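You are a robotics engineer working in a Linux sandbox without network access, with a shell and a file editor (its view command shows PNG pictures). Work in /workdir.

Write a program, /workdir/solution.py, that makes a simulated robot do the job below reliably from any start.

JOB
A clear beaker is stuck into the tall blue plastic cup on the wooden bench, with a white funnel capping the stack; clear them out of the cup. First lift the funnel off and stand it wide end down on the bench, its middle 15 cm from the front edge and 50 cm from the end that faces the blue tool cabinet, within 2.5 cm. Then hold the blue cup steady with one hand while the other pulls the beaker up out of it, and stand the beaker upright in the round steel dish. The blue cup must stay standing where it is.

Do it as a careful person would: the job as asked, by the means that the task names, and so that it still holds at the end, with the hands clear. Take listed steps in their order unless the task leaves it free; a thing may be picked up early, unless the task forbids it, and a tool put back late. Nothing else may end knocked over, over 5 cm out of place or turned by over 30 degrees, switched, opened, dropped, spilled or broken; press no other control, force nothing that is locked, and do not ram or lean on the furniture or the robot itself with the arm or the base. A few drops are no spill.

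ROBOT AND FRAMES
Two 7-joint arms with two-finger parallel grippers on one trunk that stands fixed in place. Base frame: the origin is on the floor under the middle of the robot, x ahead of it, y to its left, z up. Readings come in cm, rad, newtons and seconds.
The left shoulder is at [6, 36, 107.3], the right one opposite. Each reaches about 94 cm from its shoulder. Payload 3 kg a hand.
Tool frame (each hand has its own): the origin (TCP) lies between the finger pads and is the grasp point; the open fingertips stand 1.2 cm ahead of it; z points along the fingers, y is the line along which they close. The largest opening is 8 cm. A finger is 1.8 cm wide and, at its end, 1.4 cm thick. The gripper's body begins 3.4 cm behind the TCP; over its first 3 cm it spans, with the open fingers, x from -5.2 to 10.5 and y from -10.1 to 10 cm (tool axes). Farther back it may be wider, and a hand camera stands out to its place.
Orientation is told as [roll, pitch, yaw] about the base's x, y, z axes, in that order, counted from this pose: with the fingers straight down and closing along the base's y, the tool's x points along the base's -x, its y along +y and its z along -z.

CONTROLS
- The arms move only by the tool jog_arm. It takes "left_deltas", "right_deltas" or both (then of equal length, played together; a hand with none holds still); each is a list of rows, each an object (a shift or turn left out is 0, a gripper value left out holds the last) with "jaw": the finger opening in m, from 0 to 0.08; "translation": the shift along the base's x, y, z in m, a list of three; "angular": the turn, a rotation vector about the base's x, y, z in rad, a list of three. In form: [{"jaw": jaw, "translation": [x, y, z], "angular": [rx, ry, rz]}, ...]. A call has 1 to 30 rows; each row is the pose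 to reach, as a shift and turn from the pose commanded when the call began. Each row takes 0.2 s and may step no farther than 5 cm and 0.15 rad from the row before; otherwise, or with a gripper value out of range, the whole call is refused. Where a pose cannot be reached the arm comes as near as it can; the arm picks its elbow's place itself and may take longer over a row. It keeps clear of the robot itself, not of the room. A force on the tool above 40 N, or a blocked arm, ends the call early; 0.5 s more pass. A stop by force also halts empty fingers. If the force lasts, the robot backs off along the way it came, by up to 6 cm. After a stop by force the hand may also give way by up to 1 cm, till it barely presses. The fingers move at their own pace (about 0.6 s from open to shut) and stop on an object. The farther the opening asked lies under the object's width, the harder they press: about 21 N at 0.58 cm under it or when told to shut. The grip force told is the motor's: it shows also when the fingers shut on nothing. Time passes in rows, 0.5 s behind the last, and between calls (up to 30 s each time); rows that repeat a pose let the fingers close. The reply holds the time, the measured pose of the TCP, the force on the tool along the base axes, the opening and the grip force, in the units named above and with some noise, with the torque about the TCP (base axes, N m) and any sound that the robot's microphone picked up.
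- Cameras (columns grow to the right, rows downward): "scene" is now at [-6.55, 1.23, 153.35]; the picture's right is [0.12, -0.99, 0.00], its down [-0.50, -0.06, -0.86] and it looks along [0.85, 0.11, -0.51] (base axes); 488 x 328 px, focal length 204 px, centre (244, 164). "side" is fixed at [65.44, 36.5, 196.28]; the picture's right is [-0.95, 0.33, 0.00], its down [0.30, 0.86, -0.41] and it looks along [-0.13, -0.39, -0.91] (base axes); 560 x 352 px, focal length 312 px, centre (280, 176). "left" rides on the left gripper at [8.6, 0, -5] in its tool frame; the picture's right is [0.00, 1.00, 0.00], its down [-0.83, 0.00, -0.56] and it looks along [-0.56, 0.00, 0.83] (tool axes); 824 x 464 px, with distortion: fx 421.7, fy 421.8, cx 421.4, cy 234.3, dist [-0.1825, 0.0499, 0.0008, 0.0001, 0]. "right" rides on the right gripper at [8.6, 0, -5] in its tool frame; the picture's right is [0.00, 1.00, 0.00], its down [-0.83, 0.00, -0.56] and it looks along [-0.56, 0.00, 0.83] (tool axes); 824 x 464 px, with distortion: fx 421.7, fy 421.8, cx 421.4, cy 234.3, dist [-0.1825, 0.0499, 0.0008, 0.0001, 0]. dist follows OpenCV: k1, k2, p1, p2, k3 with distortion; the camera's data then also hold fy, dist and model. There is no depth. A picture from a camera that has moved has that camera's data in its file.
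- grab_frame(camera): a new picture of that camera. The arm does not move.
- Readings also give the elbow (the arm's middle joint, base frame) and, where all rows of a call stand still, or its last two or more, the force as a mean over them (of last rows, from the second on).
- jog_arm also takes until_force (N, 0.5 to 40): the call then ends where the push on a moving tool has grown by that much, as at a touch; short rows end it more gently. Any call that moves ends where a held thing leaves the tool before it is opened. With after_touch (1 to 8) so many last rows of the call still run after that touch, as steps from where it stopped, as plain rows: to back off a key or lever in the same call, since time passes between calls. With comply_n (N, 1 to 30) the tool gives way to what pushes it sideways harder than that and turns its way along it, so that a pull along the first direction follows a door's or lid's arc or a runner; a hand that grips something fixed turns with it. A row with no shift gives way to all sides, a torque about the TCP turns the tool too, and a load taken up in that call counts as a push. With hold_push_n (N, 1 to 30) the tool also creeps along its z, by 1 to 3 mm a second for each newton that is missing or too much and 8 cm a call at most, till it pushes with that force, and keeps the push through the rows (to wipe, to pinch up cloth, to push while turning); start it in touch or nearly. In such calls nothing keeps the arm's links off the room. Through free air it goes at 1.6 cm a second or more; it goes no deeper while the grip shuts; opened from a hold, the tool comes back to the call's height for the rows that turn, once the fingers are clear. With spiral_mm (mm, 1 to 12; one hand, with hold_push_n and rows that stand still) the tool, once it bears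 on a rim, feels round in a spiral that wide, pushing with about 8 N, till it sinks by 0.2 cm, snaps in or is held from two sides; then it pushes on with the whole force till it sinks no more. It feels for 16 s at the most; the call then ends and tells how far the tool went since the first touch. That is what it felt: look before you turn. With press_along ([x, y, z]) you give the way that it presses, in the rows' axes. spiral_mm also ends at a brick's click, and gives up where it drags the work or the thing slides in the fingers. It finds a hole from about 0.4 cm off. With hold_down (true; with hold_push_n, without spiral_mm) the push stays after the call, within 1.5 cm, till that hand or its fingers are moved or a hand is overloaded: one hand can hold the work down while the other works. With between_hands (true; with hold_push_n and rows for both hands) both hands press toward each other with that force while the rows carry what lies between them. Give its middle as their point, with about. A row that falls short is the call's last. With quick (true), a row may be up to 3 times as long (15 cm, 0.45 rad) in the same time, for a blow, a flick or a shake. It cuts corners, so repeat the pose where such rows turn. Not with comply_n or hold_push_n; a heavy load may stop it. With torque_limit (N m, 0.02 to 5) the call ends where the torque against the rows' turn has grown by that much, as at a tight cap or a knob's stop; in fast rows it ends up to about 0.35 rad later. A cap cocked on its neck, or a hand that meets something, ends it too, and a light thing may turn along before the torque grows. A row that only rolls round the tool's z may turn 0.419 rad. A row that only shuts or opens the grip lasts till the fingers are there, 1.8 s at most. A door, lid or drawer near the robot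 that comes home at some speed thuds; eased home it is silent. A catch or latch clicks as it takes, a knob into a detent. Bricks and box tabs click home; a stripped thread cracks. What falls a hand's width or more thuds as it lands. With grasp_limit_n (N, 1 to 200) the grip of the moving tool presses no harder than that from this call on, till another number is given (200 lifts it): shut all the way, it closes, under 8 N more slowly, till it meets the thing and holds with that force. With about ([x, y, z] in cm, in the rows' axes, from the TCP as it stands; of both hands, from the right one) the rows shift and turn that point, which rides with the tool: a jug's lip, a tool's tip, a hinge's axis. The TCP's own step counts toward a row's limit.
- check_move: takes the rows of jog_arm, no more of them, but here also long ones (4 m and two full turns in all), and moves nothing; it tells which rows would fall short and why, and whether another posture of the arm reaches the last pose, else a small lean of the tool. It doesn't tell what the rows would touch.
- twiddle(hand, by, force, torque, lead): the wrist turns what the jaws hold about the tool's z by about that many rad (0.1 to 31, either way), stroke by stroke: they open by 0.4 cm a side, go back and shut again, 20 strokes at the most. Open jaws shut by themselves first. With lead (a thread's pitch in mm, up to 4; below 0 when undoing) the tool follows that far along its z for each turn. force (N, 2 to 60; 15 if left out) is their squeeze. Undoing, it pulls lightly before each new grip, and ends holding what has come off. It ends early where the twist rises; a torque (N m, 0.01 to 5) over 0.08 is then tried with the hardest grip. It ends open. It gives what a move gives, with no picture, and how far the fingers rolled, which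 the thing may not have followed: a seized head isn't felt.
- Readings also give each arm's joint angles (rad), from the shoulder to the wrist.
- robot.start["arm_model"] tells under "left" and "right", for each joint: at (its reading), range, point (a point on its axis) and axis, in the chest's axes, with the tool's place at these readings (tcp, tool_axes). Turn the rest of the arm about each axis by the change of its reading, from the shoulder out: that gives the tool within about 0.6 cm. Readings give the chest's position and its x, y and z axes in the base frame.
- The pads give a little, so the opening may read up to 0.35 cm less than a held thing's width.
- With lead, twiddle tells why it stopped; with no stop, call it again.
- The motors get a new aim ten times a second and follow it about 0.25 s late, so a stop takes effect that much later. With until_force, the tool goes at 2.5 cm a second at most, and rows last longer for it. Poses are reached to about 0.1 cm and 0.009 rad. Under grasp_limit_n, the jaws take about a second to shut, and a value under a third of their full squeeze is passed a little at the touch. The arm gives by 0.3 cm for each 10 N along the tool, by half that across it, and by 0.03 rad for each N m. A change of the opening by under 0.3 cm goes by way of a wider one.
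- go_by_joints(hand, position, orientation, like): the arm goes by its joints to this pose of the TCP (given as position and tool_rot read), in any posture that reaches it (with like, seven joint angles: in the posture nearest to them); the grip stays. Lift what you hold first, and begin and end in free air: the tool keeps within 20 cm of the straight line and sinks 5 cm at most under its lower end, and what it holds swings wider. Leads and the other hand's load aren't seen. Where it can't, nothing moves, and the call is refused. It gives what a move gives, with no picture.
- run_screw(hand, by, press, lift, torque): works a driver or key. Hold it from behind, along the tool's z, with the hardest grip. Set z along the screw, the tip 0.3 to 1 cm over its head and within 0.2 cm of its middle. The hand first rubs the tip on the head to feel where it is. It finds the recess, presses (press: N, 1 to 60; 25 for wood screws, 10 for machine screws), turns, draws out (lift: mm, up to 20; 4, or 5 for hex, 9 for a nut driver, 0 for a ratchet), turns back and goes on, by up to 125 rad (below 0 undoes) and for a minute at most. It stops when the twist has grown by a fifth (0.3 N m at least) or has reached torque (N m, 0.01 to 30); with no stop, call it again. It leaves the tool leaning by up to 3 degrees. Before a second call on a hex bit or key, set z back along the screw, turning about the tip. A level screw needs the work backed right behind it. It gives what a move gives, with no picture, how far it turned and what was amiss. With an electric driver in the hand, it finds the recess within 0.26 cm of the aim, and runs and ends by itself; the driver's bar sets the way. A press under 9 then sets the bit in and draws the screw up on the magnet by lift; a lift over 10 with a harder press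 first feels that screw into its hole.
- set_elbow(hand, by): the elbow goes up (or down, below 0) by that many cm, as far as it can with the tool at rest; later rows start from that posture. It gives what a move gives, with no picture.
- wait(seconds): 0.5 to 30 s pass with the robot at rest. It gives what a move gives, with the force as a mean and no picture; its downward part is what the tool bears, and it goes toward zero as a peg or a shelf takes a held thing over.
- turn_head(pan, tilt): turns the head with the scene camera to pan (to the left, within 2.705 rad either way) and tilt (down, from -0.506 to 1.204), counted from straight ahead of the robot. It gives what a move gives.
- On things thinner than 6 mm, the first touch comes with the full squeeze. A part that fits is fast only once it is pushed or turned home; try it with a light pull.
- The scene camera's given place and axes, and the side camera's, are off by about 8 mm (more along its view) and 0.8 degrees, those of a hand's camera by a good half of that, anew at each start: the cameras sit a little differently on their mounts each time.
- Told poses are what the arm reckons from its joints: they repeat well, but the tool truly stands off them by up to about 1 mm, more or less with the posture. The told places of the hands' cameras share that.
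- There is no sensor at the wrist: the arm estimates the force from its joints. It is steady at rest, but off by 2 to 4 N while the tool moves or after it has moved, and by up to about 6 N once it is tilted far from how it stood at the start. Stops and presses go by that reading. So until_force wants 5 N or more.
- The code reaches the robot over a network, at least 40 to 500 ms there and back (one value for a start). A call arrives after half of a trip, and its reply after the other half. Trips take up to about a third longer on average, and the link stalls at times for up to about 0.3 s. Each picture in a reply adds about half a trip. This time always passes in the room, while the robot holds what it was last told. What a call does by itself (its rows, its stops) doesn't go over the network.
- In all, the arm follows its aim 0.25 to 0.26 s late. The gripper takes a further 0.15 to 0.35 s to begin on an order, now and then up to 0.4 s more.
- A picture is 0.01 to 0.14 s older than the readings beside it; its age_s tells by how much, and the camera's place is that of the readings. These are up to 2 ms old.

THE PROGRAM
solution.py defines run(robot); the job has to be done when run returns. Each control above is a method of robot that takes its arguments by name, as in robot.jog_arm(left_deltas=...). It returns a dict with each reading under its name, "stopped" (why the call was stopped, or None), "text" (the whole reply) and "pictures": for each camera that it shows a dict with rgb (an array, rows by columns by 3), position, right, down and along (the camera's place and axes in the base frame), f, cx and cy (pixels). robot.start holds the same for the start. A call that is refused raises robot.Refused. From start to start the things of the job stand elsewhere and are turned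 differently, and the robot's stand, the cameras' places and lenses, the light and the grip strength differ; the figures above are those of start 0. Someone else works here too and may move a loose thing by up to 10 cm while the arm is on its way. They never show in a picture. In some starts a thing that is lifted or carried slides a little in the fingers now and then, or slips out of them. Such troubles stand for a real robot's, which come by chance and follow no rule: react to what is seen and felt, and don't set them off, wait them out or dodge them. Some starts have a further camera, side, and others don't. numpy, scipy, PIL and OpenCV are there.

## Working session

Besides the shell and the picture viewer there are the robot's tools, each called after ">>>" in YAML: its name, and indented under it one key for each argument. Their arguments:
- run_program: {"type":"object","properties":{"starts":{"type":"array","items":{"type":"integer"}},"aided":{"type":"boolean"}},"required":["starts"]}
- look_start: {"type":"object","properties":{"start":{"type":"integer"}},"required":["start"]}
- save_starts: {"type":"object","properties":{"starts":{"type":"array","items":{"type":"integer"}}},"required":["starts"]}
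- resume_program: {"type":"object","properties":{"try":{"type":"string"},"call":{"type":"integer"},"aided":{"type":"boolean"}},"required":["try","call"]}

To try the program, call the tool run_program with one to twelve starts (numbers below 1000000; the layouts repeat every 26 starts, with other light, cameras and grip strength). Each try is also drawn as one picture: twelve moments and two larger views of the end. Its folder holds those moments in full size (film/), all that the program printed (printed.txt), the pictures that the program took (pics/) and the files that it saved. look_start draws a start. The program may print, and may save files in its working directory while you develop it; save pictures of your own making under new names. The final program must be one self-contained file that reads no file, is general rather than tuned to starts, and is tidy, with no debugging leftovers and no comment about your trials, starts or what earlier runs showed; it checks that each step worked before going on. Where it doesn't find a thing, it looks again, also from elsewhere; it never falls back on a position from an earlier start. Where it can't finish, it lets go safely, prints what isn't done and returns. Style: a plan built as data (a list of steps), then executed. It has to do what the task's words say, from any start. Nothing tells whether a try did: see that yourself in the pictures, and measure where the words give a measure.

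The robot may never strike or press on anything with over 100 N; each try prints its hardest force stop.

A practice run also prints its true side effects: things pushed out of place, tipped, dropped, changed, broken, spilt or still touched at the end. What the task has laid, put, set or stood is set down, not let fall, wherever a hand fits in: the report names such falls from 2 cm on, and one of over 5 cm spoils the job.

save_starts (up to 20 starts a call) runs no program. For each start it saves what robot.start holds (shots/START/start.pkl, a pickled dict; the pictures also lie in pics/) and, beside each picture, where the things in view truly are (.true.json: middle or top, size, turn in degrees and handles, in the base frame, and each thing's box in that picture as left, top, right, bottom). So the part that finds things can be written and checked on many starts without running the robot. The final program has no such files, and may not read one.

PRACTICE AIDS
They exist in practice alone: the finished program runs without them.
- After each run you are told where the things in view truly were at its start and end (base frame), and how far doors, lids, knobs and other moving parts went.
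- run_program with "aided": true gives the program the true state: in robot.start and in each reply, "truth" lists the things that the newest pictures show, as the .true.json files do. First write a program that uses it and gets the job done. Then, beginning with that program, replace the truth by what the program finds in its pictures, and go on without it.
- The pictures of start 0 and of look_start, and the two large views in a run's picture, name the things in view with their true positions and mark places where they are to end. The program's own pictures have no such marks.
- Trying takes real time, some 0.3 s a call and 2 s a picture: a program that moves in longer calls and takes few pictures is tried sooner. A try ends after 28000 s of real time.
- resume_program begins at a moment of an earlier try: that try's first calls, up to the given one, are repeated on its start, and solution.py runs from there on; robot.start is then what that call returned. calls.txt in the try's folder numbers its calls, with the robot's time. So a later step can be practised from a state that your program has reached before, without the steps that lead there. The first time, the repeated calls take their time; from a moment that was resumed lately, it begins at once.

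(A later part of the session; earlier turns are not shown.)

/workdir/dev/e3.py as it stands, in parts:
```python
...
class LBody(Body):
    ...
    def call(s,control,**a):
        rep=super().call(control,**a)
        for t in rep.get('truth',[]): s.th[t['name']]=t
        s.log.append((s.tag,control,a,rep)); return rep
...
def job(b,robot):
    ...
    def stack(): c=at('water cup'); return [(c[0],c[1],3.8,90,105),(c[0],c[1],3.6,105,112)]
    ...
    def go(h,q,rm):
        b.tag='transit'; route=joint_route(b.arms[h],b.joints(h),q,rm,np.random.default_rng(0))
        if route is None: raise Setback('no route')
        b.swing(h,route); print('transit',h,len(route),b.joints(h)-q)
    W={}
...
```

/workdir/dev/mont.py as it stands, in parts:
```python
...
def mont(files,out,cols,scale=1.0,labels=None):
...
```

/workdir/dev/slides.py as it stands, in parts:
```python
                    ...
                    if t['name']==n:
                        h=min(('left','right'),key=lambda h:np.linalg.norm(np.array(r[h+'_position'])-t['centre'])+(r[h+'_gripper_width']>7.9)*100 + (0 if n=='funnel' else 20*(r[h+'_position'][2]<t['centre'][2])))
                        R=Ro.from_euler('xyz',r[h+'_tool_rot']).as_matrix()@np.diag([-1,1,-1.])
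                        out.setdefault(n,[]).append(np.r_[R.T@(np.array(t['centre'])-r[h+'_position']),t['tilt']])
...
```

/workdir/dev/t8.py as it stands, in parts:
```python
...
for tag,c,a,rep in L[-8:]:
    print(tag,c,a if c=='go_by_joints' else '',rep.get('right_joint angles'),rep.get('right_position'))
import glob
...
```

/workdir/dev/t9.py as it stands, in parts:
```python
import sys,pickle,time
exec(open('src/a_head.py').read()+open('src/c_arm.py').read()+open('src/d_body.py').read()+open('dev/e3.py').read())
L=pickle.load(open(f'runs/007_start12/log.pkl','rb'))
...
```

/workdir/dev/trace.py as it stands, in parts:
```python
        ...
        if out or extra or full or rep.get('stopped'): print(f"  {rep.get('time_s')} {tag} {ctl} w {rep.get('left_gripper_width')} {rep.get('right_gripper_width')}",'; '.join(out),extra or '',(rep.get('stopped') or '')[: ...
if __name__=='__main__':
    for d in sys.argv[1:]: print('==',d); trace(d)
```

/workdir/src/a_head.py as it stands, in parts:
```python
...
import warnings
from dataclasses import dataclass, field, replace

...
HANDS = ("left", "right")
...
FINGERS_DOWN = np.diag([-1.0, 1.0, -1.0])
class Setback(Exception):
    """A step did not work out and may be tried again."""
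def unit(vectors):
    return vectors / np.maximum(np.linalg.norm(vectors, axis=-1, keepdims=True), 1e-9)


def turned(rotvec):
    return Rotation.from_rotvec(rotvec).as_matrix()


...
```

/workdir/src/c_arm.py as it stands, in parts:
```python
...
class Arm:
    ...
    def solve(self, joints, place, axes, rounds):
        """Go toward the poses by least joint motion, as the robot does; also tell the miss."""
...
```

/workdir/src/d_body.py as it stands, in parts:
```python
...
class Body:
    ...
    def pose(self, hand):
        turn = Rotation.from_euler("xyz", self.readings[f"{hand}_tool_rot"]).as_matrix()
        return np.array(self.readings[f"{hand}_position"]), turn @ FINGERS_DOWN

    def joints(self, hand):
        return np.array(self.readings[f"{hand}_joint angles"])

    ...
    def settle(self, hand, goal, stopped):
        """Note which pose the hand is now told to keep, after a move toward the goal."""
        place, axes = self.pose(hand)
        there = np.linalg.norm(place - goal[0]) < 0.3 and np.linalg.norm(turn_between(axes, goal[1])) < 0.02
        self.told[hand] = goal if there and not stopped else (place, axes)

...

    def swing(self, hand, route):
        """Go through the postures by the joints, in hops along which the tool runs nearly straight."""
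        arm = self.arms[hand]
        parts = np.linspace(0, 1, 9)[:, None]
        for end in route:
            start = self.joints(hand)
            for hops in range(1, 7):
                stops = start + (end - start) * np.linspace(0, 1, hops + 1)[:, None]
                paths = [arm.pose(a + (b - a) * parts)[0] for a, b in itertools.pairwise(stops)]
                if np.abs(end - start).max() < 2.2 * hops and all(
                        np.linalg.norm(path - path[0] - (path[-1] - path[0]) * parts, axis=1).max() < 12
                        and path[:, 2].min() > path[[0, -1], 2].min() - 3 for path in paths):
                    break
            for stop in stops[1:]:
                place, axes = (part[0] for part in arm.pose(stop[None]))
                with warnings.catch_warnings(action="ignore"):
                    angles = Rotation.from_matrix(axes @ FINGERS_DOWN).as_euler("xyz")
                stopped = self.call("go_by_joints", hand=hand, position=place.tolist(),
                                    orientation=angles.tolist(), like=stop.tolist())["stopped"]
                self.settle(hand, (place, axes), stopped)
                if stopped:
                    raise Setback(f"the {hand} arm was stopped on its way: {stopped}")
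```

```bash
cd /workdir; python - <<'E'
s=open('src/d_body.py').read()
i=s.index('    def swing')
s=s[:i]+'''    def swing(self, hand, end, splits=4):
        """Go to a posture by the joints, in hops along which the tool runs nearly straight."""
        start = self.joints(hand)
        places, axes = self.arms[hand].pose(np.linspace(start, end, 9))
        stray = np.linalg.norm(places - np.linspace(places[0], places[-1], 9), axis=1).max()
        if not splits or (stray < 8 and np.abs(end - start).max() < 1.8):
            with warnings.catch_warnings(action="ignore"):
                angles = Rotation.from_matrix(axes[-1] @ FINGERS_DOWN).as_euler("xyz")
            try:
                stopped = self.call("go_by_joints", hand=hand, position=places[-1].tolist(),
                                    orientation=angles.tolist(), like=end.tolist())["stopped"]
            except Setback:
                if not splits:
                    raise
            else:
                self.settle(hand, (places[-1], axes[-1]), stopped)
                if stopped:
                    raise Setback(f"the {hand} arm was stopped on its way: {stopped}")
                return
        self.swing(hand, (start + end) / 2, splits - 1)
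        self.swing(hand, end, splits - 1)
'''
open('src/d_body.py','w').write(s)
s=open('dev/e3.py').read()
s=s.replace("b.swing(h,route);","[b.swing(h,x) for x in route];")
open('dev/e3.py','w').write(s)
E
cat > dev/data.py <<'E'
import pickle,glob,numpy as np
def load(d):
    """list of dicts: tag, pictures, readings, truth (one per group of consecutive pictures)"""
    L=pickle.load(open(d+'/log.pkl','rb')); out=[]; rd={}; th={}; prev=None
    if L[0][0]!='start':
        n=int(d.split('start')[-1]); S=pickle.load(open(f'/workdir/shots/{n}/start.pkl','rb')); L=[('start','start',{},S)]+L
    for tag,c,a,rep in L:
        rd.update({k:v for k,v in rep.items() if k not in('pictures','truth')})
        for t in rep.get('truth',[]): th[t['name']]=t
        if rep.get('pictures') and c in('start','grab_frame'):
            if not(prev=='grab_frame' and out[-1]['tag']==tag): out.append(dict(tag=tag,pictures={}))
            out[-1]['pictures'].update(rep['pictures']); out[-1]['readings']=dict(rd); out[-1]['truth']=dict(th)
        prev=c
    return out
E
python - <<'E'
import sys; sys.path.insert(0,'/workdir/dev')
from data import *; from mont import mont; import cv2
ims=[]
for n in(11,13,15,17):
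    D=load(f'/workdir/runs/007_start{n}')
    for h in('left','right'):
        im=D[1]['pictures'][h]['rgb'][...,::-1]; im=(255*(im/255.)**.7).astype('uint8')
        ims.append(np.hstack([im[344:,110:280],im[344:,560:730]]))
mont(ims,'/workdir/dev/m1.png',2,2.4)
mont([D[1]['pictures'][h]['rgb'][...,::-1] for h in('left','right','scene')]+[D[0]['pictures']['left']['rgb'][...,::-1]],'/workdir/dev/m2.png',2,1)
print([(g['tag'],list(g['pictures'])) for g in D])
E
```

```text
[('start', ['scene', 'right', 'left', 'side']), ('watch', ['left', 'right', 'scene']), ('funnel look', ['left', 'right', 'scene']), ('funnel hover', ['left', 'right', 'scene']), ('funnel back', ['left']), ('watch2', ['left', 'right', 'scene']), ('cup look0', ['right']), ('cup pre', ['right']), ('beaker look', ['left']), ('pull', ['left']), ('dish first', ['left', 'right', 'scene']), ('dish look', ['left', 'right', 'scene']), ('beaker back', ['left']), ('end', ['left', 'right', 'scene'])]
```

View /workdir/dev/m1.png

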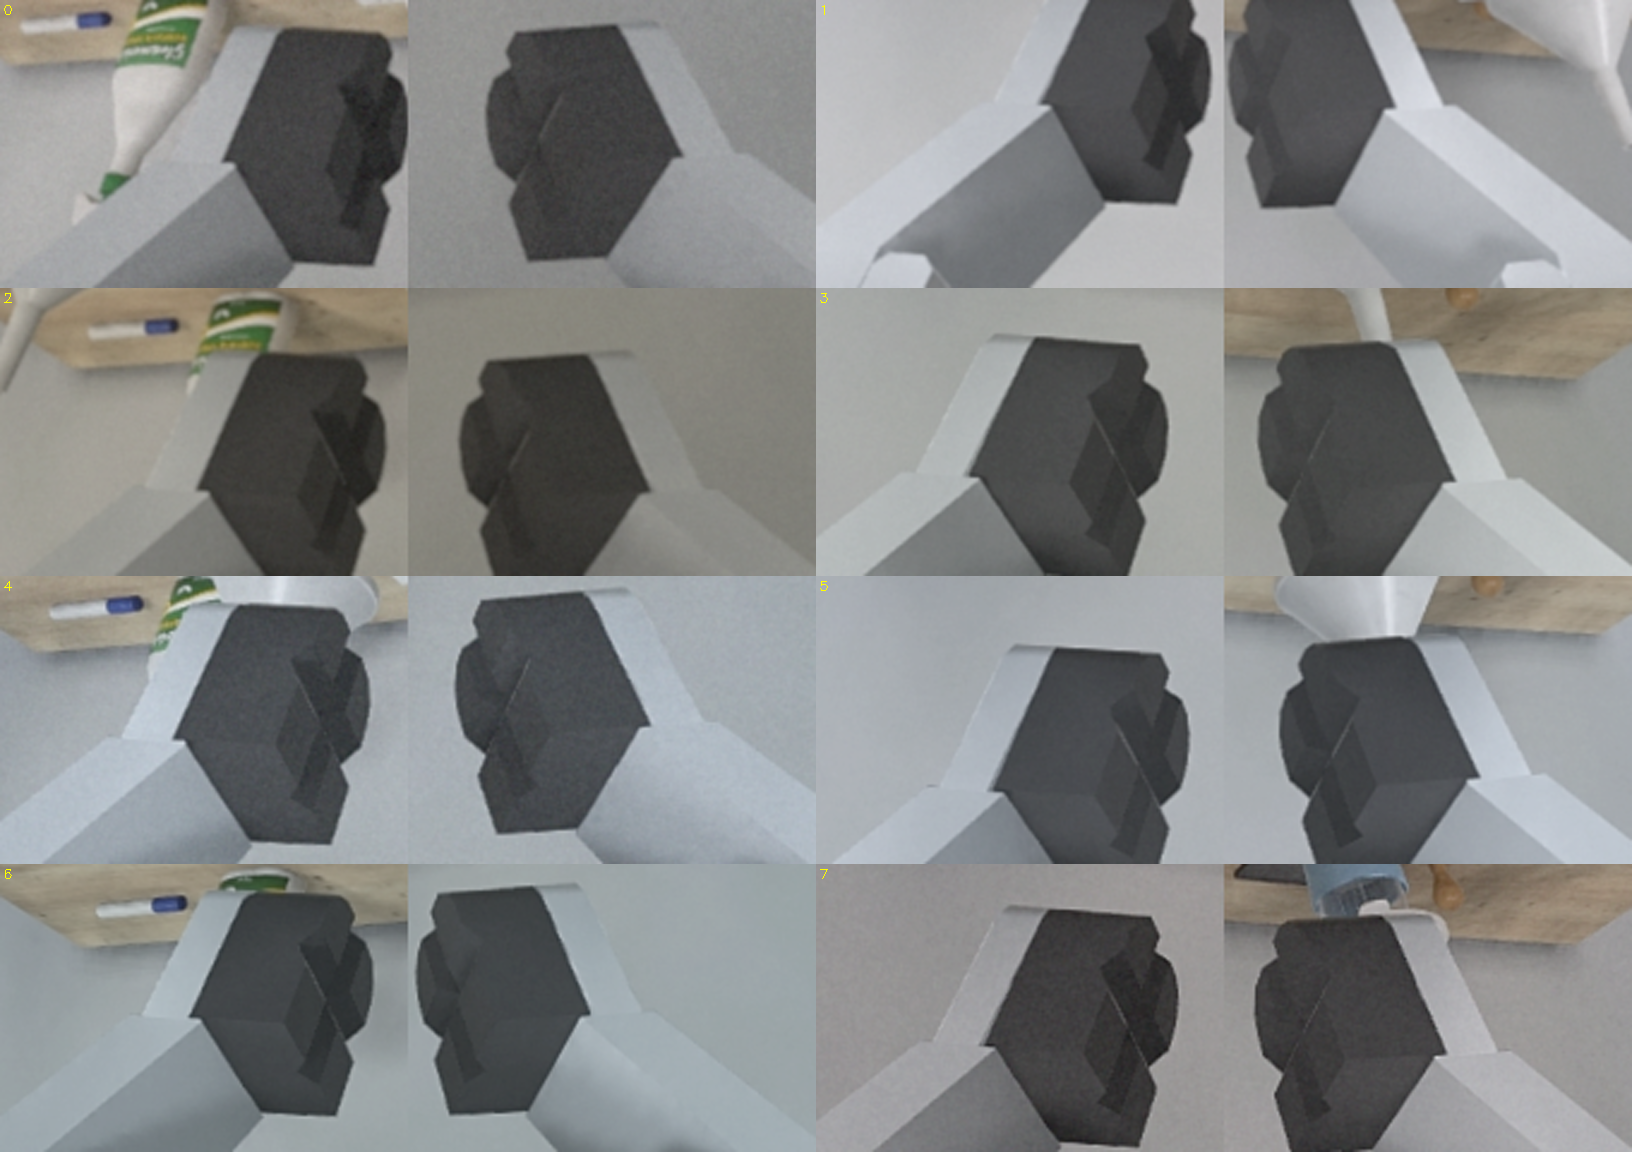

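View /workdir/dev/m2.png

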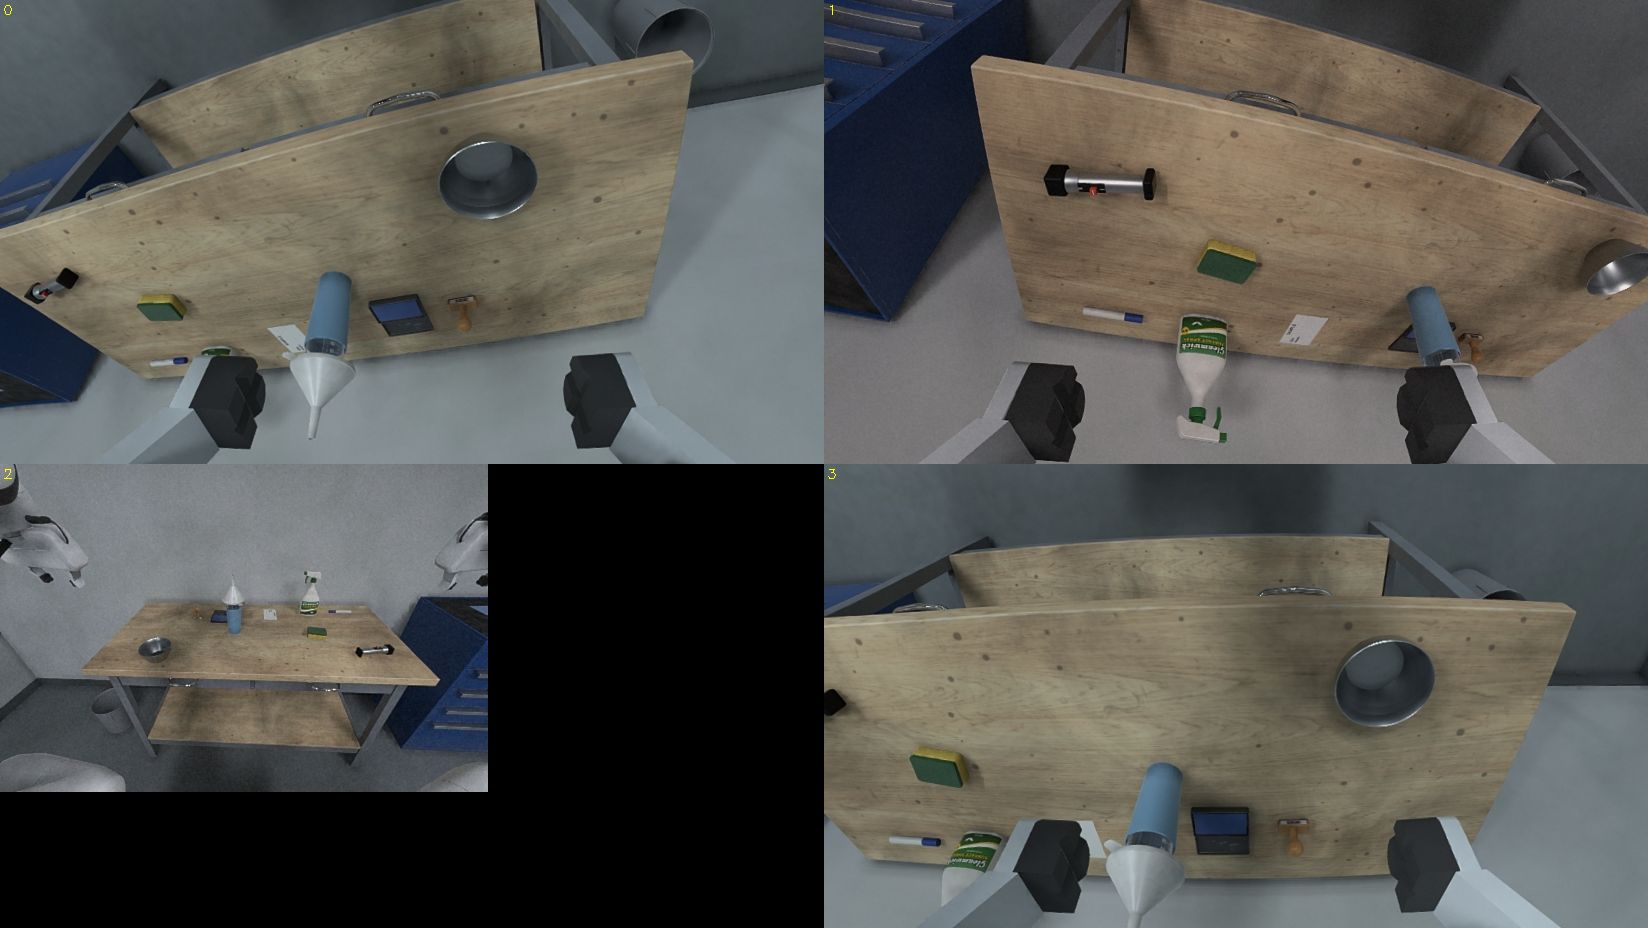

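```bash
cd /workdir; cat > src/b1_view.py <<'E'


# ---------------------------------------------------------------- pictures

class View:
    """One picture, with its camera's place put right by the mount's shift and turn."""

    def __init__(self, picture, mount=np.zeros(6), tones=(0.0, 0.6), blockers=()):
        self.picture, self.mount, self.tones, self.blockers = picture, mount, tones, blockers
        told = np.array([picture["right"], picture["down"], picture["along"]], float).T
        self.origin = np.array(picture["position"]) + told @ mount[:3]
        self.axes = told @ turned(mount[3:])
        self.focal = np.array([picture["f"], picture.get("fy", picture["f"])])
        self.centre = np.array([picture["cx"], picture["cy"]]) - 0.5
        self.dist = np.array(picture.get("dist", np.zeros(5)), float)
        self.size = np.array(picture["rgb"].shape[1::-1])

    def remounted(self, mount):
        return View(self.picture, mount, self.tones, self.blockers)

    def project(self, points):
        """Pixel places of points; those behind or far beside the camera land far outside."""
        local = (points - self.origin) @ self.axes
        flat = local[..., :2] / np.maximum(local[..., 2:], 1e-3)
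        squared = np.minimum((flat ** 2).sum(-1, keepdims=True), 4.0)
        k1, k2, p1, p2, k3 = self.dist
        gain = 1 + squared * (k1 + squared * (k2 + squared * k3)) + 2 * flat @ [[p2], [p1]]
        return np.clip((flat * gain + squared * [p2, p1]) * self.focal + self.centre, -9999, 9999)

    def on_level(self, points, other, height):
        """Where the rays on which the other view has these points meet a level plane in this one."""
        rays = (points - other.origin) @ other.axes @ self.axes.T
        return self.origin + rays * (height - self.origin[2]) / rays[..., 2:]

    @cached_property
    def logs(self):
        return np.log(cv2.GaussianBlur(self.picture["rgb"].astype(np.float32), (0, 0), 0.7) + 8)

    @cached_property
    def light(self):
        return self.logs.mean(-1)

    @cached_property
    def warmth(self):
        """1 on wood, 0 on grey and white, under 0 on blue."""
        grey, wood = self.tones
        return cv2.GaussianBlur((self.logs[..., 0] - self.logs[..., 2] - grey) / (wood - grey), (0, 0), 0.6)

    @cached_property
    def blocked_from(self):
        """For each pixel, the distance beyond which a blocker (x, y, z, radius) hides things."""
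        depth = np.full(self.size[::-1], np.inf, np.float32)
        for *centre, radius in sorted(self.blockers, key=lambda ball: -np.linalg.norm(ball[:3] - self.origin)):
            ray = centre - self.origin
            distance = np.linalg.norm(ray)
            if ray @ self.axes[:, 2] > 0.3 * distance > 0.35 * radius:
                rim = circle(ray / distance, 16) * radius / np.sqrt(1 - (radius / distance) ** 2)
                cv2.fillConvexPoly(depth, np.rint(self.project(centre + rim)).astype(np.int32), distance - radius)
        return depth

    def shows(self, points, pixels=None):
        pixels = self.project(points) if pixels is None else pixels
        inside = ((pixels > 2) & (pixels < self.size - 3)).all(-1)
        column, row = np.moveaxis(np.clip(pixels, 0, self.size - 1).astype(int), -1, 0)
        return inside & (np.linalg.norm(points - self.origin, axis=-1) < self.blocked_from[row, column])

    def trace(self, outline):
        """Pixel places and outward pixel normals of an outline's rows (point, tangent, outward)."""
        points, tangents, outwards = np.moveaxis(outline, -2, 0)
        pixels = self.project(points)
        normals = unit(self.project(points + 0.02 * tangents) - pixels)[..., ::-1] * [1, -1]
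        side = ((self.project(points + 0.02 * outwards) - pixels) * normals).sum(-1, keepdims=True)
        return pixels, normals * np.sign(side)


def circle(axis, count):
    """Unit vectors all round an axis."""
    first = unit(np.cross(axis, np.eye(3)[np.argmin(np.abs(axis))]))
    angles = np.arange(count)[:, None] * 2 * np.pi / count
    return first * np.cos(angles) + np.cross(axis, first) * np.sin(angles)


def sample(image, pixels):
    return ndimage.map_coordinates(image, [pixels[..., 1], pixels[..., 0]], order=1, mode="nearest")


def straight_edge(start, end, outward, count):
    """The outline rows of a straight edge."""
    points = np.linspace(start, end, count)
    return np.stack(np.broadcast_arrays(points, unit(points[-1] - points[0]), outward), 1)


def snap(image, pixels, normals, reach, enough):
    """The steepest outward rise of the image near each pixel: its place, and a weight up to 1."""
    steps = np.arange(-reach - 1.5, reach + 1.6, 0.5)
    values = sample(image, pixels[:, None] + steps[:, None] * normals[:, None])
    rises = values[:, 4:] - values[:, :-4]
    best = 1 + rises[:, 1:-1].argmax(1)
    before, peak, after = (rises[np.arange(len(best)), best + step] for step in (-1, 0, 1))
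    shift = np.clip((before - after) / np.minimum(before + after - 2 * peak, -1e-6) / 4, -0.25, 0.25)
    weights = np.clip(peak / enough, 0, 1) * (peak >= np.maximum(before, after))
    return pixels + (steps[best + 2] + shift)[:, None] * normals, weights


def settle(misfit, guess, spread, start=None):
    """The values that make a misfit small, leaving outliers aside and keeping near a guess."""
    values = np.array(guess if start is None else start, float)
    steps = np.diag(1e-3 * np.broadcast_to(spread, values.shape))
    for scale in (4.0, 2.0, 1.0, 1.0, 1.0):
        errors = misfit(values)
        slopes = np.array([misfit(values + step) - errors for step in steps]) * 1e3
        weighted = slopes / (1 + (errors / scale) ** 2)
        values = values - spread * np.linalg.solve(weighted @ slopes.T + np.eye(len(values)),
                                                   weighted @ errors + (values - guess) / spread)
    return values
E
sed -i 's/^from dataclasses import dataclass, field, replace/from dataclasses import dataclass, field, replace\nfrom functools import cached_property/; /^from scipy.optimize/d' src/a_head.py
cat > dev/pad.py <<'E'
import sys,pickle,time,glob; sys.path.insert(0,'dev')
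exec(open('src/a_head.py').read()+open('src/b1_view.py').read())
from data import load; from mont import mont
np.set_printoptions(precision=3,suppress=True,linewidth=170)
# y counted from the pad's face
E=np.array([[(0.8,0.15,1.2),(0.8,0.7,1.2),(0.6,0,0.8)],[(0.9,0.8,-0.45),(0.9,0.8,0.9),(0,1,0)],[(0.75,0.68,-0.6),(-0.6,0.68,-0.6),(0,1,0)],[(-0.9,0.08,-0.6),(-0.9,0.6,-0.6),(-0.6,0,-0.8)],[(-0.9,0,-0.5),(-0.9,0,-0.1),(0,-1,0)]],float)
CNT=[8,14,14,8,5]
def pads(E,pose,w):
    o=np.concatenate([straight_edge(*e,n) for e,n in zip(E,CNT)]); o[:,0,1]+=w/2
    o=np.stack([o,o*[1,-1,1]])@pose[1].T; o[:,:,0]+=pose[0]; return o
SP=np.array([.26]*3+[.0046]*3)
def fitpads(pic,O):
    v=View(pic); sh=np.stack(np.meshgrid(np.arange(-56,57,2),np.arange(-56,57,2)),-1).reshape(-1,1,2); P=[];N=[]
    for o in O:
        p,n=v.trace(o); q=p+sh
        s=np.clip(sample(v.light,q+2.5*n)-sample(v.light,q-2.5*n),-.3,.7).mean(1); P.append(p+sh[s.argmax()]); N.append(n)
    o=np.concatenate(O); P=np.concatenate(P); N=np.concatenate(N); w=np.ones(len(P)); m=np.zeros(6)
    f=lambda m:((v.remounted(m).project(o[:,0])-P)*N).sum(1)*w
    for reach in(4,2,2):
        m=settle(f,np.zeros(6),SP,m); p,N=v.remounted(m).trace(o); P,w=snap(v.light,p,N,reach,.3); w=w*v.remounted(m).shows(o[:,0])
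    m=settle(f,np.zeros(6),SP,m); return m,f(m),w,P
def pose(rd,h): return np.array(rd[h+'_position']),Rotation.from_euler('xyz',rd[h+'_tool_rot']).as_matrix()@FINGERS_DOWN
def camtool(pic):  # tool pose from the camera's told pose
    A=np.array([pic['right'],pic['down'],pic['along']]).T; return A
if __name__=='__main__':
    inst=[]
    for n in range(32):
        S=pickle.load(open(f'shots/{n}/start.pkl','rb'))
        for h in HANDS: inst.append((S['pictures'][h],pose(S,h),S[h+'_gripper_width']))
    A=[ps[1].T@camtool(p) for p,ps,w in inst]; T=[ps[1].T@(p['position']-ps[0]) for p,ps,w in inst]; print(np.mean(A,0),np.std(A,0).max(),np.mean(T,0),np.std(T,0)); A=np.mean(A,0)
    ids=np.tile(np.repeat(np.arange(5),CNT),2)
    for it in range(5):
        R=[fitpads(p,pads(E,ps,8.0)) for p,ps,w in inst]; M=np.array([r[0] for r in R]); res=np.array([r[1] for r in R]); W=np.array([r[2] for r in R])
        med=np.array([np.median(res[:,ids==k][W[:,ids==k]>.9]) for k in range(5)])
        print('mean',np.median(M,0),'sd',M.std(0),'edge',med,'rms',np.sqrt(np.median(res[W>.9]**2)))
        E[:,:2]-=(med/42)[:,None,None]*E[:,2:3]
        t=A@M[:,:3].mean(0); E[:,:2]-=t*[1,0,1]
    print(E.round(3).tolist()); print('tool-frame shifts sd',(M[:,:3]@A.T).std(0),(M[:,:3]@A.T).mean(0),np.abs(M[:,:3]).max(0))
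    print([np.round(np.median(res[:,i][W[:,i]>.9]),2) for i in range(res.shape[1])])
    q=((np.abs(res)<1)&(W>.9)).mean(1); print(np.sort(q))
    ims=[]
    for i in np.argsort(q)[:6]:
        p,ps,w=inst[i]; im=cv2.resize((255*(p['rgb'][...,::-1]/255.)**.7).astype('uint8'),None,fx=2,fy=2)
        for u in View(p,R[i][0]).project(pads(E,ps,8).reshape(-1,3,3)[:,0]): cv2.circle(im,tuple(np.rint(u*2+.5).astype(int)),1,(0,0,255),-1)
        ims.append(np.hstack([im[660:,220:600],im[660:,1080:1460]]))
    mont(ims,'dev/m1.png',2,1)
E
python dev/pad.py
```

```text
[[-0.    -0.827 -0.562]
 [ 1.    -0.    -0.   ]
 [-0.    -0.562  0.827]] 0.001183231080602242 [ 8.627  0.004 -5.027] [0.104 0.072 0.056]
mean [ 0.019  0.165  0.219 -0.    -0.    -0.001] sd [0.254 0.327 0.517 0.001 0.002 0.004] edge [ 0.026 -0.072 -0.011  1.574 -1.722] rms 0.15289022907525224
mean [ 0.014 -0.029  0.076 -0.003 -0.001 -0.001] sd [0.255 0.332 0.521 0.003 0.002 0.004] edge [ 0.018  0.056 -0.308  0.967 -0.547] rms 0.2910541078456817
mean [ 0.012  0.008  0.063 -0.    -0.001 -0.001] sd [0.255 0.333 0.523 0.002 0.002 0.004] edge [ 0.015  0.009 -0.056  0.134 -0.052] rms 0.12467057317591583
mean [ 0.012 -0.006  0.07   0.    -0.001 -0.001] sd [0.255 0.337 0.524 0.001 0.002 0.004] edge [ 0.008 -0.008 -0.021  0.048 -0.01 ] rms 0.11483330236207157
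mean [ 0.012 -0.007  0.069  0.001 -0.001 -0.001] sd [0.256 0.338 0.524 0.001 0.002 0.004] edge [ 0.01  -0.011 -0.008  0.02   0.008] rms 0.11276572633764737
[[[1.04, 0.15, 1.18], [1.04, 0.7, 1.18], [0.6, 0.0, 0.8]], [[1.142, 0.801, -0.469], [1.142, 0.801, 0.881], [0.0, 1.0, 0.0]], [[0.992, 0.69, -0.619], [-0.358, 0.69, -0.619], [0.0, 1.0, 0.0]], [[-0.619, 0.08, -0.566], [-0.619, 0.6, -0.566], [-0.6, 0.0, -0.8]], [[-0.658, -0.055, -0.519], [-0.658, -0.055, -0.119], [0.0, -1.0, 0.0]]]
tool-frame shifts sd [0.407 0.256 0.472] [-0.     0.013 -0.001] [0.705 1.047 1.397]
[np.float64(0.24), np.float64(-0.03), np.float64(0.03), np.float64(0.06), np.float64(0.07), np.float64(0.02), np.float64(0.08), np.float64(-0.39), np.float64(-0.12), np.float64(-0.08), np.float64(-0.08), np.float64(-0.04), np.float64(-0.02), np.float64(-0.05), np.float64(-0.06), np.float64(-0.03), np.float64(-0.0), np.float64(0.01), np.float64(-0.02), np.float64(0.02), np.float64(0.33), np.float64(1.34), np.float64(-0.04), np.float64(-0.05), np.float64(-0.02), np.float64(-0.03), np.float64(-0.02), np.float64(-0.01), np.float64(-0.01), np.float64(0.0), np.float64(-0.01), np.float64(0.0), np.float64(0.01), np.float64(0.02), np.float64(-0.01), np.float64(-0.02), np.float64(0.3), np.float64(0.21), np.float64(0.09), np.float64(-0.02), np.float64(-0.06), np.float64(-0.07), np.float64(-0.12), np.float64(-0.22), np.float64(0.14), np.float64(0.04), np.float64(0.02), np.float64(-0.04), np.float64(-0.09), np.float64(0.17), np.float64(0.01), np.float64(0.07), np.float64(0.06), np.float64(-0.03), np.float64(-0.02), np.float64(-0.03), np.float64(-0.08), np.float64(-0.12), np.float64(-0.13), np.float64(-0.11), np.float64(-0.1), np.float64(-0.08), np.float64(-0.03), np.float64(-0.02), np.float64(0.01), np.float64(0.03), np.float64(0.04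), np.float64(0.05), np.float64(0.07), np.float64(0.41), np.float64(1.56), np.float64(-0.05), np.float64(-0.02), np.float64(-0.0), np.float64(-0.03), np.float64(0.02), np.float64(-0.01), np.float64(-0.01), np.float64(-0.04), np.float64(-0.03), np.float64(0.01), np.float64(0.01), np.float64(0.03), np.float64(0.06), np.float64(0.06), np.float64(0.36), np.float64(0.21), np.float64(0.13), np.float64(0.05), np.float64(0.01), np.float64(-0.07), np.float64(-0.11), np.float64(-0.17), np.float64(0.25), np.float64(0.05), np.float64(0.05), np.float64(-0.05), np.float64(-0.06)]
[0.133 0.347 0.357 0.367 0.388 0.398 0.429 0.429 0.429 0.429 0.48  0.531 0.531 0.531 0.561 0.571 0.592 0.602 0.612 0.612 0.633 0.633 0.663 0.714 0.745 0.765 0.786 0.806
 0.806 0.806 0.816 0.816 0.816 0.816 0.816 0.816 0.816 0.816 0.816 0.816 0.816 0.816 0.816 0.816 0.816 0.816 0.816 0.816 0.816 0.816 0.816 0.816 0.816 0.816 0.816 0.827
 0.827 0.827 0.827 0.827 0.827 0.827 0.837 0.837]
```

View /workdir/dev/m1.png

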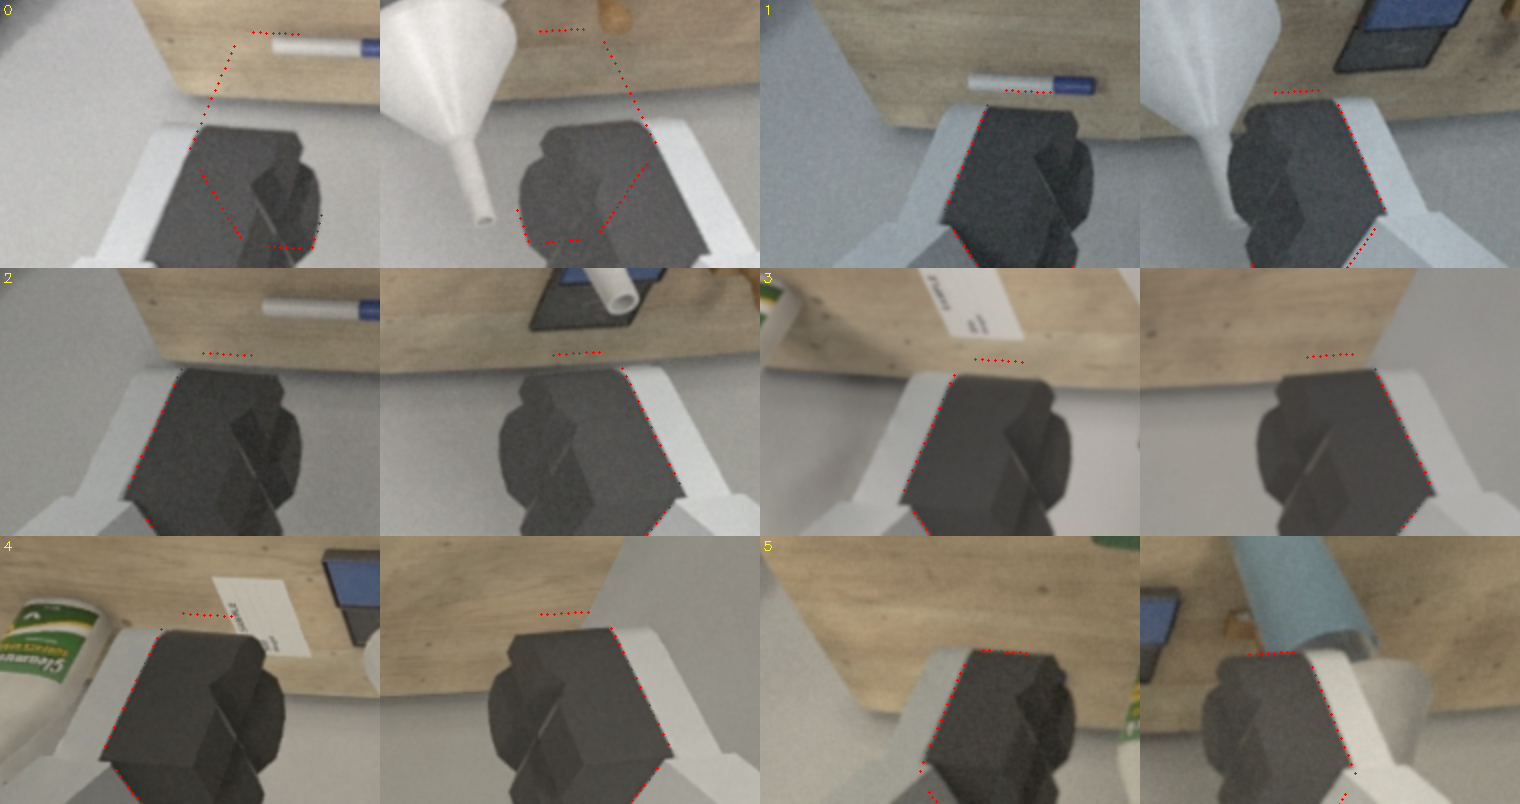

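```bash
cd /workdir; python - <<'E'
s=open('dev/pad.py').read()
s=s.replace("[(0.8,0.15,1.2),(0.8,0.7,1.2),(0.6,0,0.8)],[(0.9,0.8,-0.45),(0.9,0.8,0.9),(0,1,0)]","[(0.7,0.2,1.04),(0.7,0.65,1.04),(0.6,0,0.8)],[(0.9,0.8,-0.45),(0.9,0.8,0.7),(0,1,0)]")
s=s.replace("s=np.clip(sample(v.light,q+2.5*n)-sample(v.light,q-2.5*n),-.3,.7).mean(1)","s=(np.clip(sample(v.light,q+2.5*n)-sample(v.light,q-2.5*n),-.3,.7)*(q[...,1]<461)).mean(1)")
s=s.replace("SP=np.array([.26]*3+[.0046]*3)","SP=np.array([.26,.26,.5]+[.0046]*3)").replace("CNT=[8,14,14,8,5]","CNT=[12,14,12,6,4]")
s=s.replace("""    print([np.round(np.median(res[:,i][W[:,i]>.9]),2) for i in range(res.shape[1])])
    q=((np.abs(res)<1)&(W>.9)).mean(1)""","""    print(np.array([np.round(np.median(res[:,i][W[:,i]>.9]),2) for i in range(res.shape[1])])); print(M[:,:3].T.round(2))
    q=((np.abs(res)<1)&(W>.9)).mean(1)""")
open('dev/pad.py','w').write(s)
E
python dev/pad.py
```

```text
[[-0.    -0.827 -0.562]
 [ 1.    -0.    -0.   ]
 [-0.    -0.562  0.827]] 0.001183231080602242 [ 8.627  0.004 -5.027] [0.104 0.072 0.056]
mean [ 0.026  0.153  0.222 -0.001 -0.    -0.   ] sd [0.252 0.327 0.532 0.001 0.002 0.005] edge [-0.109  0.069 -0.125  2.099 -1.908] rms 0.14151491874450428
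mean [ 0.012 -0.027  0.06  -0.002 -0.001 -0.001] sd [0.254 0.324 0.53  0.002 0.002 0.005] edge [ 0.04   0.005 -0.112  0.631 -0.443] rms 0.13836303600298672
mean [ 0.012 -0.01   0.057  0.    -0.001 -0.001] sd [0.254 0.326 0.53  0.001 0.002 0.005] edge [ 0.     0.007 -0.013  0.072 -0.029] rms 0.11215404122690628
mean [ 0.012 -0.017  0.061  0.    -0.001 -0.001] sd [0.254 0.327 0.531 0.001 0.002 0.005] edge [-0.002  0.004  0.003  0.014 -0.009] rms 0.11055207546255885
mean [ 0.012 -0.018  0.061  0.    -0.001 -0.   ] sd [0.255 0.328 0.532 0.001 0.002 0.005] edge [-0.002  0.003  0.005  0.007 -0.002] rms 0.11046406138111202
[[[0.946, 0.2, 1.016], [0.946, 0.65, 1.016], [0.6, 0.0, 0.8]], [[1.145, 0.798, -0.475], [1.145, 0.798, 0.675], [0.0, 1.0, 0.0]], [[0.995, 0.686, -0.625], [-0.355, 0.686, -0.625], [0.0, 1.0, 0.0]], [[-0.615, 0.08, -0.571], [-0.615, 0.6, -0.571], [-0.6, 0.0, -0.8]], [[-0.655, -0.057, -0.525], [-0.655, -0.057, -0.125], [0.0, -1.0, 0.0]]]
tool-frame shifts sd [0.407 0.255 0.475] [-0.002  0.018 -0.   ] [0.727 1.052 1.4  ]
[ 0.14  0.11  0.06  0.04  0.01 -0.02 -0.04 -0.06 -0.13 -0.17 -0.17 -0.16 -0.07 -0.02 -0.05 -0.01 -0.01  0.    0.03 -0.    0.02  0.02  0.04  0.03  0.05  0.08 -0.04 -0.06
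 -0.04 -0.04 -0.03 -0.03 -0.02  0.01  0.01  0.02  0.02 -0.    0.27  0.11 -0.06 -0.15 -0.1  -0.31  0.17  0.02 -0.13 -0.13  0.17  0.15  0.13  0.08  0.1   0.07  0.03 -0.03
 -0.04 -0.05 -0.07 -0.09 -0.12 -0.1  -0.11 -0.06 -0.05 -0.03 -0.02 -0.01  0.01  0.05  0.06  0.06  0.08  0.1  -0.01  0.03  0.03  0.05  0.04  0.03  0.01  0.02  0.03  0.04
  0.05  0.06  0.38  0.22  0.08 -0.01 -0.05 -0.19  0.28  0.   -0.   -0.06]
[[-0.26 -0.11  0.03 -0.07 -0.25  0.08 -0.02  0.09 -0.01 -0.07  0.48 -0.1   0.19 -0.02 -0.62  0.31  0.19 -0.36  0.06  0.14 -0.18 -0.37 -0.39  0.2   0.47  0.09 -0.08
   0.31 -0.    0.16  0.02 -0.03  0.13  0.73  0.19  0.13 -0.22  0.34 -0.01 -0.11 -0.36 -0.16 -0.12  0.04  0.3   0.18  0.26 -0.06  0.44 -0.17  0.11 -0.5   0.11 -0.42
   0.03 -0.13  0.19  0.25  0.22 -0.22 -0.04  0.49 -0.06 -0.26]
 [-0.16  0.03  0.09 -0.15 -0.19  0.38 -0.06 -0.58  0.36 -0.21  0.55 -0.58  0.23 -0.   -0.54 -0.25 -0.13 -0.62  0.23  0.15 -0.08  0.25  0.07  0.18  0.37  0.39 -0.27
  -0.06  0.24  0.02  0.2  -0.1   0.17  0.25 -0.04 -0.22 -0.33 -0.04  0.5   0.61 -0.38 -0.02 -0.53 -0.12 -0.1   1.05 -0.27 -0.44  0.11 -0.34 -0.41 -0.47  0.33 -0.
  -0.03  0.56  0.12  0.27  0.16  0.21 -0.02  0.31 -0.33 -0.21]
 [-0.5  -0.15 -0.68  0.1  -0.32 -0.52  1.09 -0.1   0.22  0.87 -0.01 -0.54  0.17  0.46  0.17 -0.37 -0.22 -0.08 -0.2  -0.57  0.55  0.02  0.06 -0.99  0.44 -0.58  0.07
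   0.26  0.32 -0.11  0.19  0.36 -1.4  -0.16 -0.44 -0.02  0.79 -0.46 -1.16  0.1  -0.84 -1.11  0.25  0.19  0.04  0.77 -0.34  0.59  0.4  -0.54  0.1   0.96  0.28 -0.31
   0.14  0.31 -0.52  1.14  0.63  0.52  0.11  0.39 -0.07  0.36]]
[0.51  0.552 0.562 0.604 0.615 0.625 0.635 0.646 0.667 0.698 0.719 0.729 0.76  0.76  0.76  0.76  0.771 0.802 0.802 0.802 0.823 0.865 0.875 0.875 0.875 0.875 0.875 0.875
 0.875 0.885 0.885 0.906 0.927 0.938 0.948 0.948 0.948 0.979 0.99  1.    1.    1.    1.    1.    1.    1.    1.    1.    1.    1.    1.    1.    1.    1.    1.    1.
 1.    1.    1.    1.    1.    1.    1.    1.   ]
```

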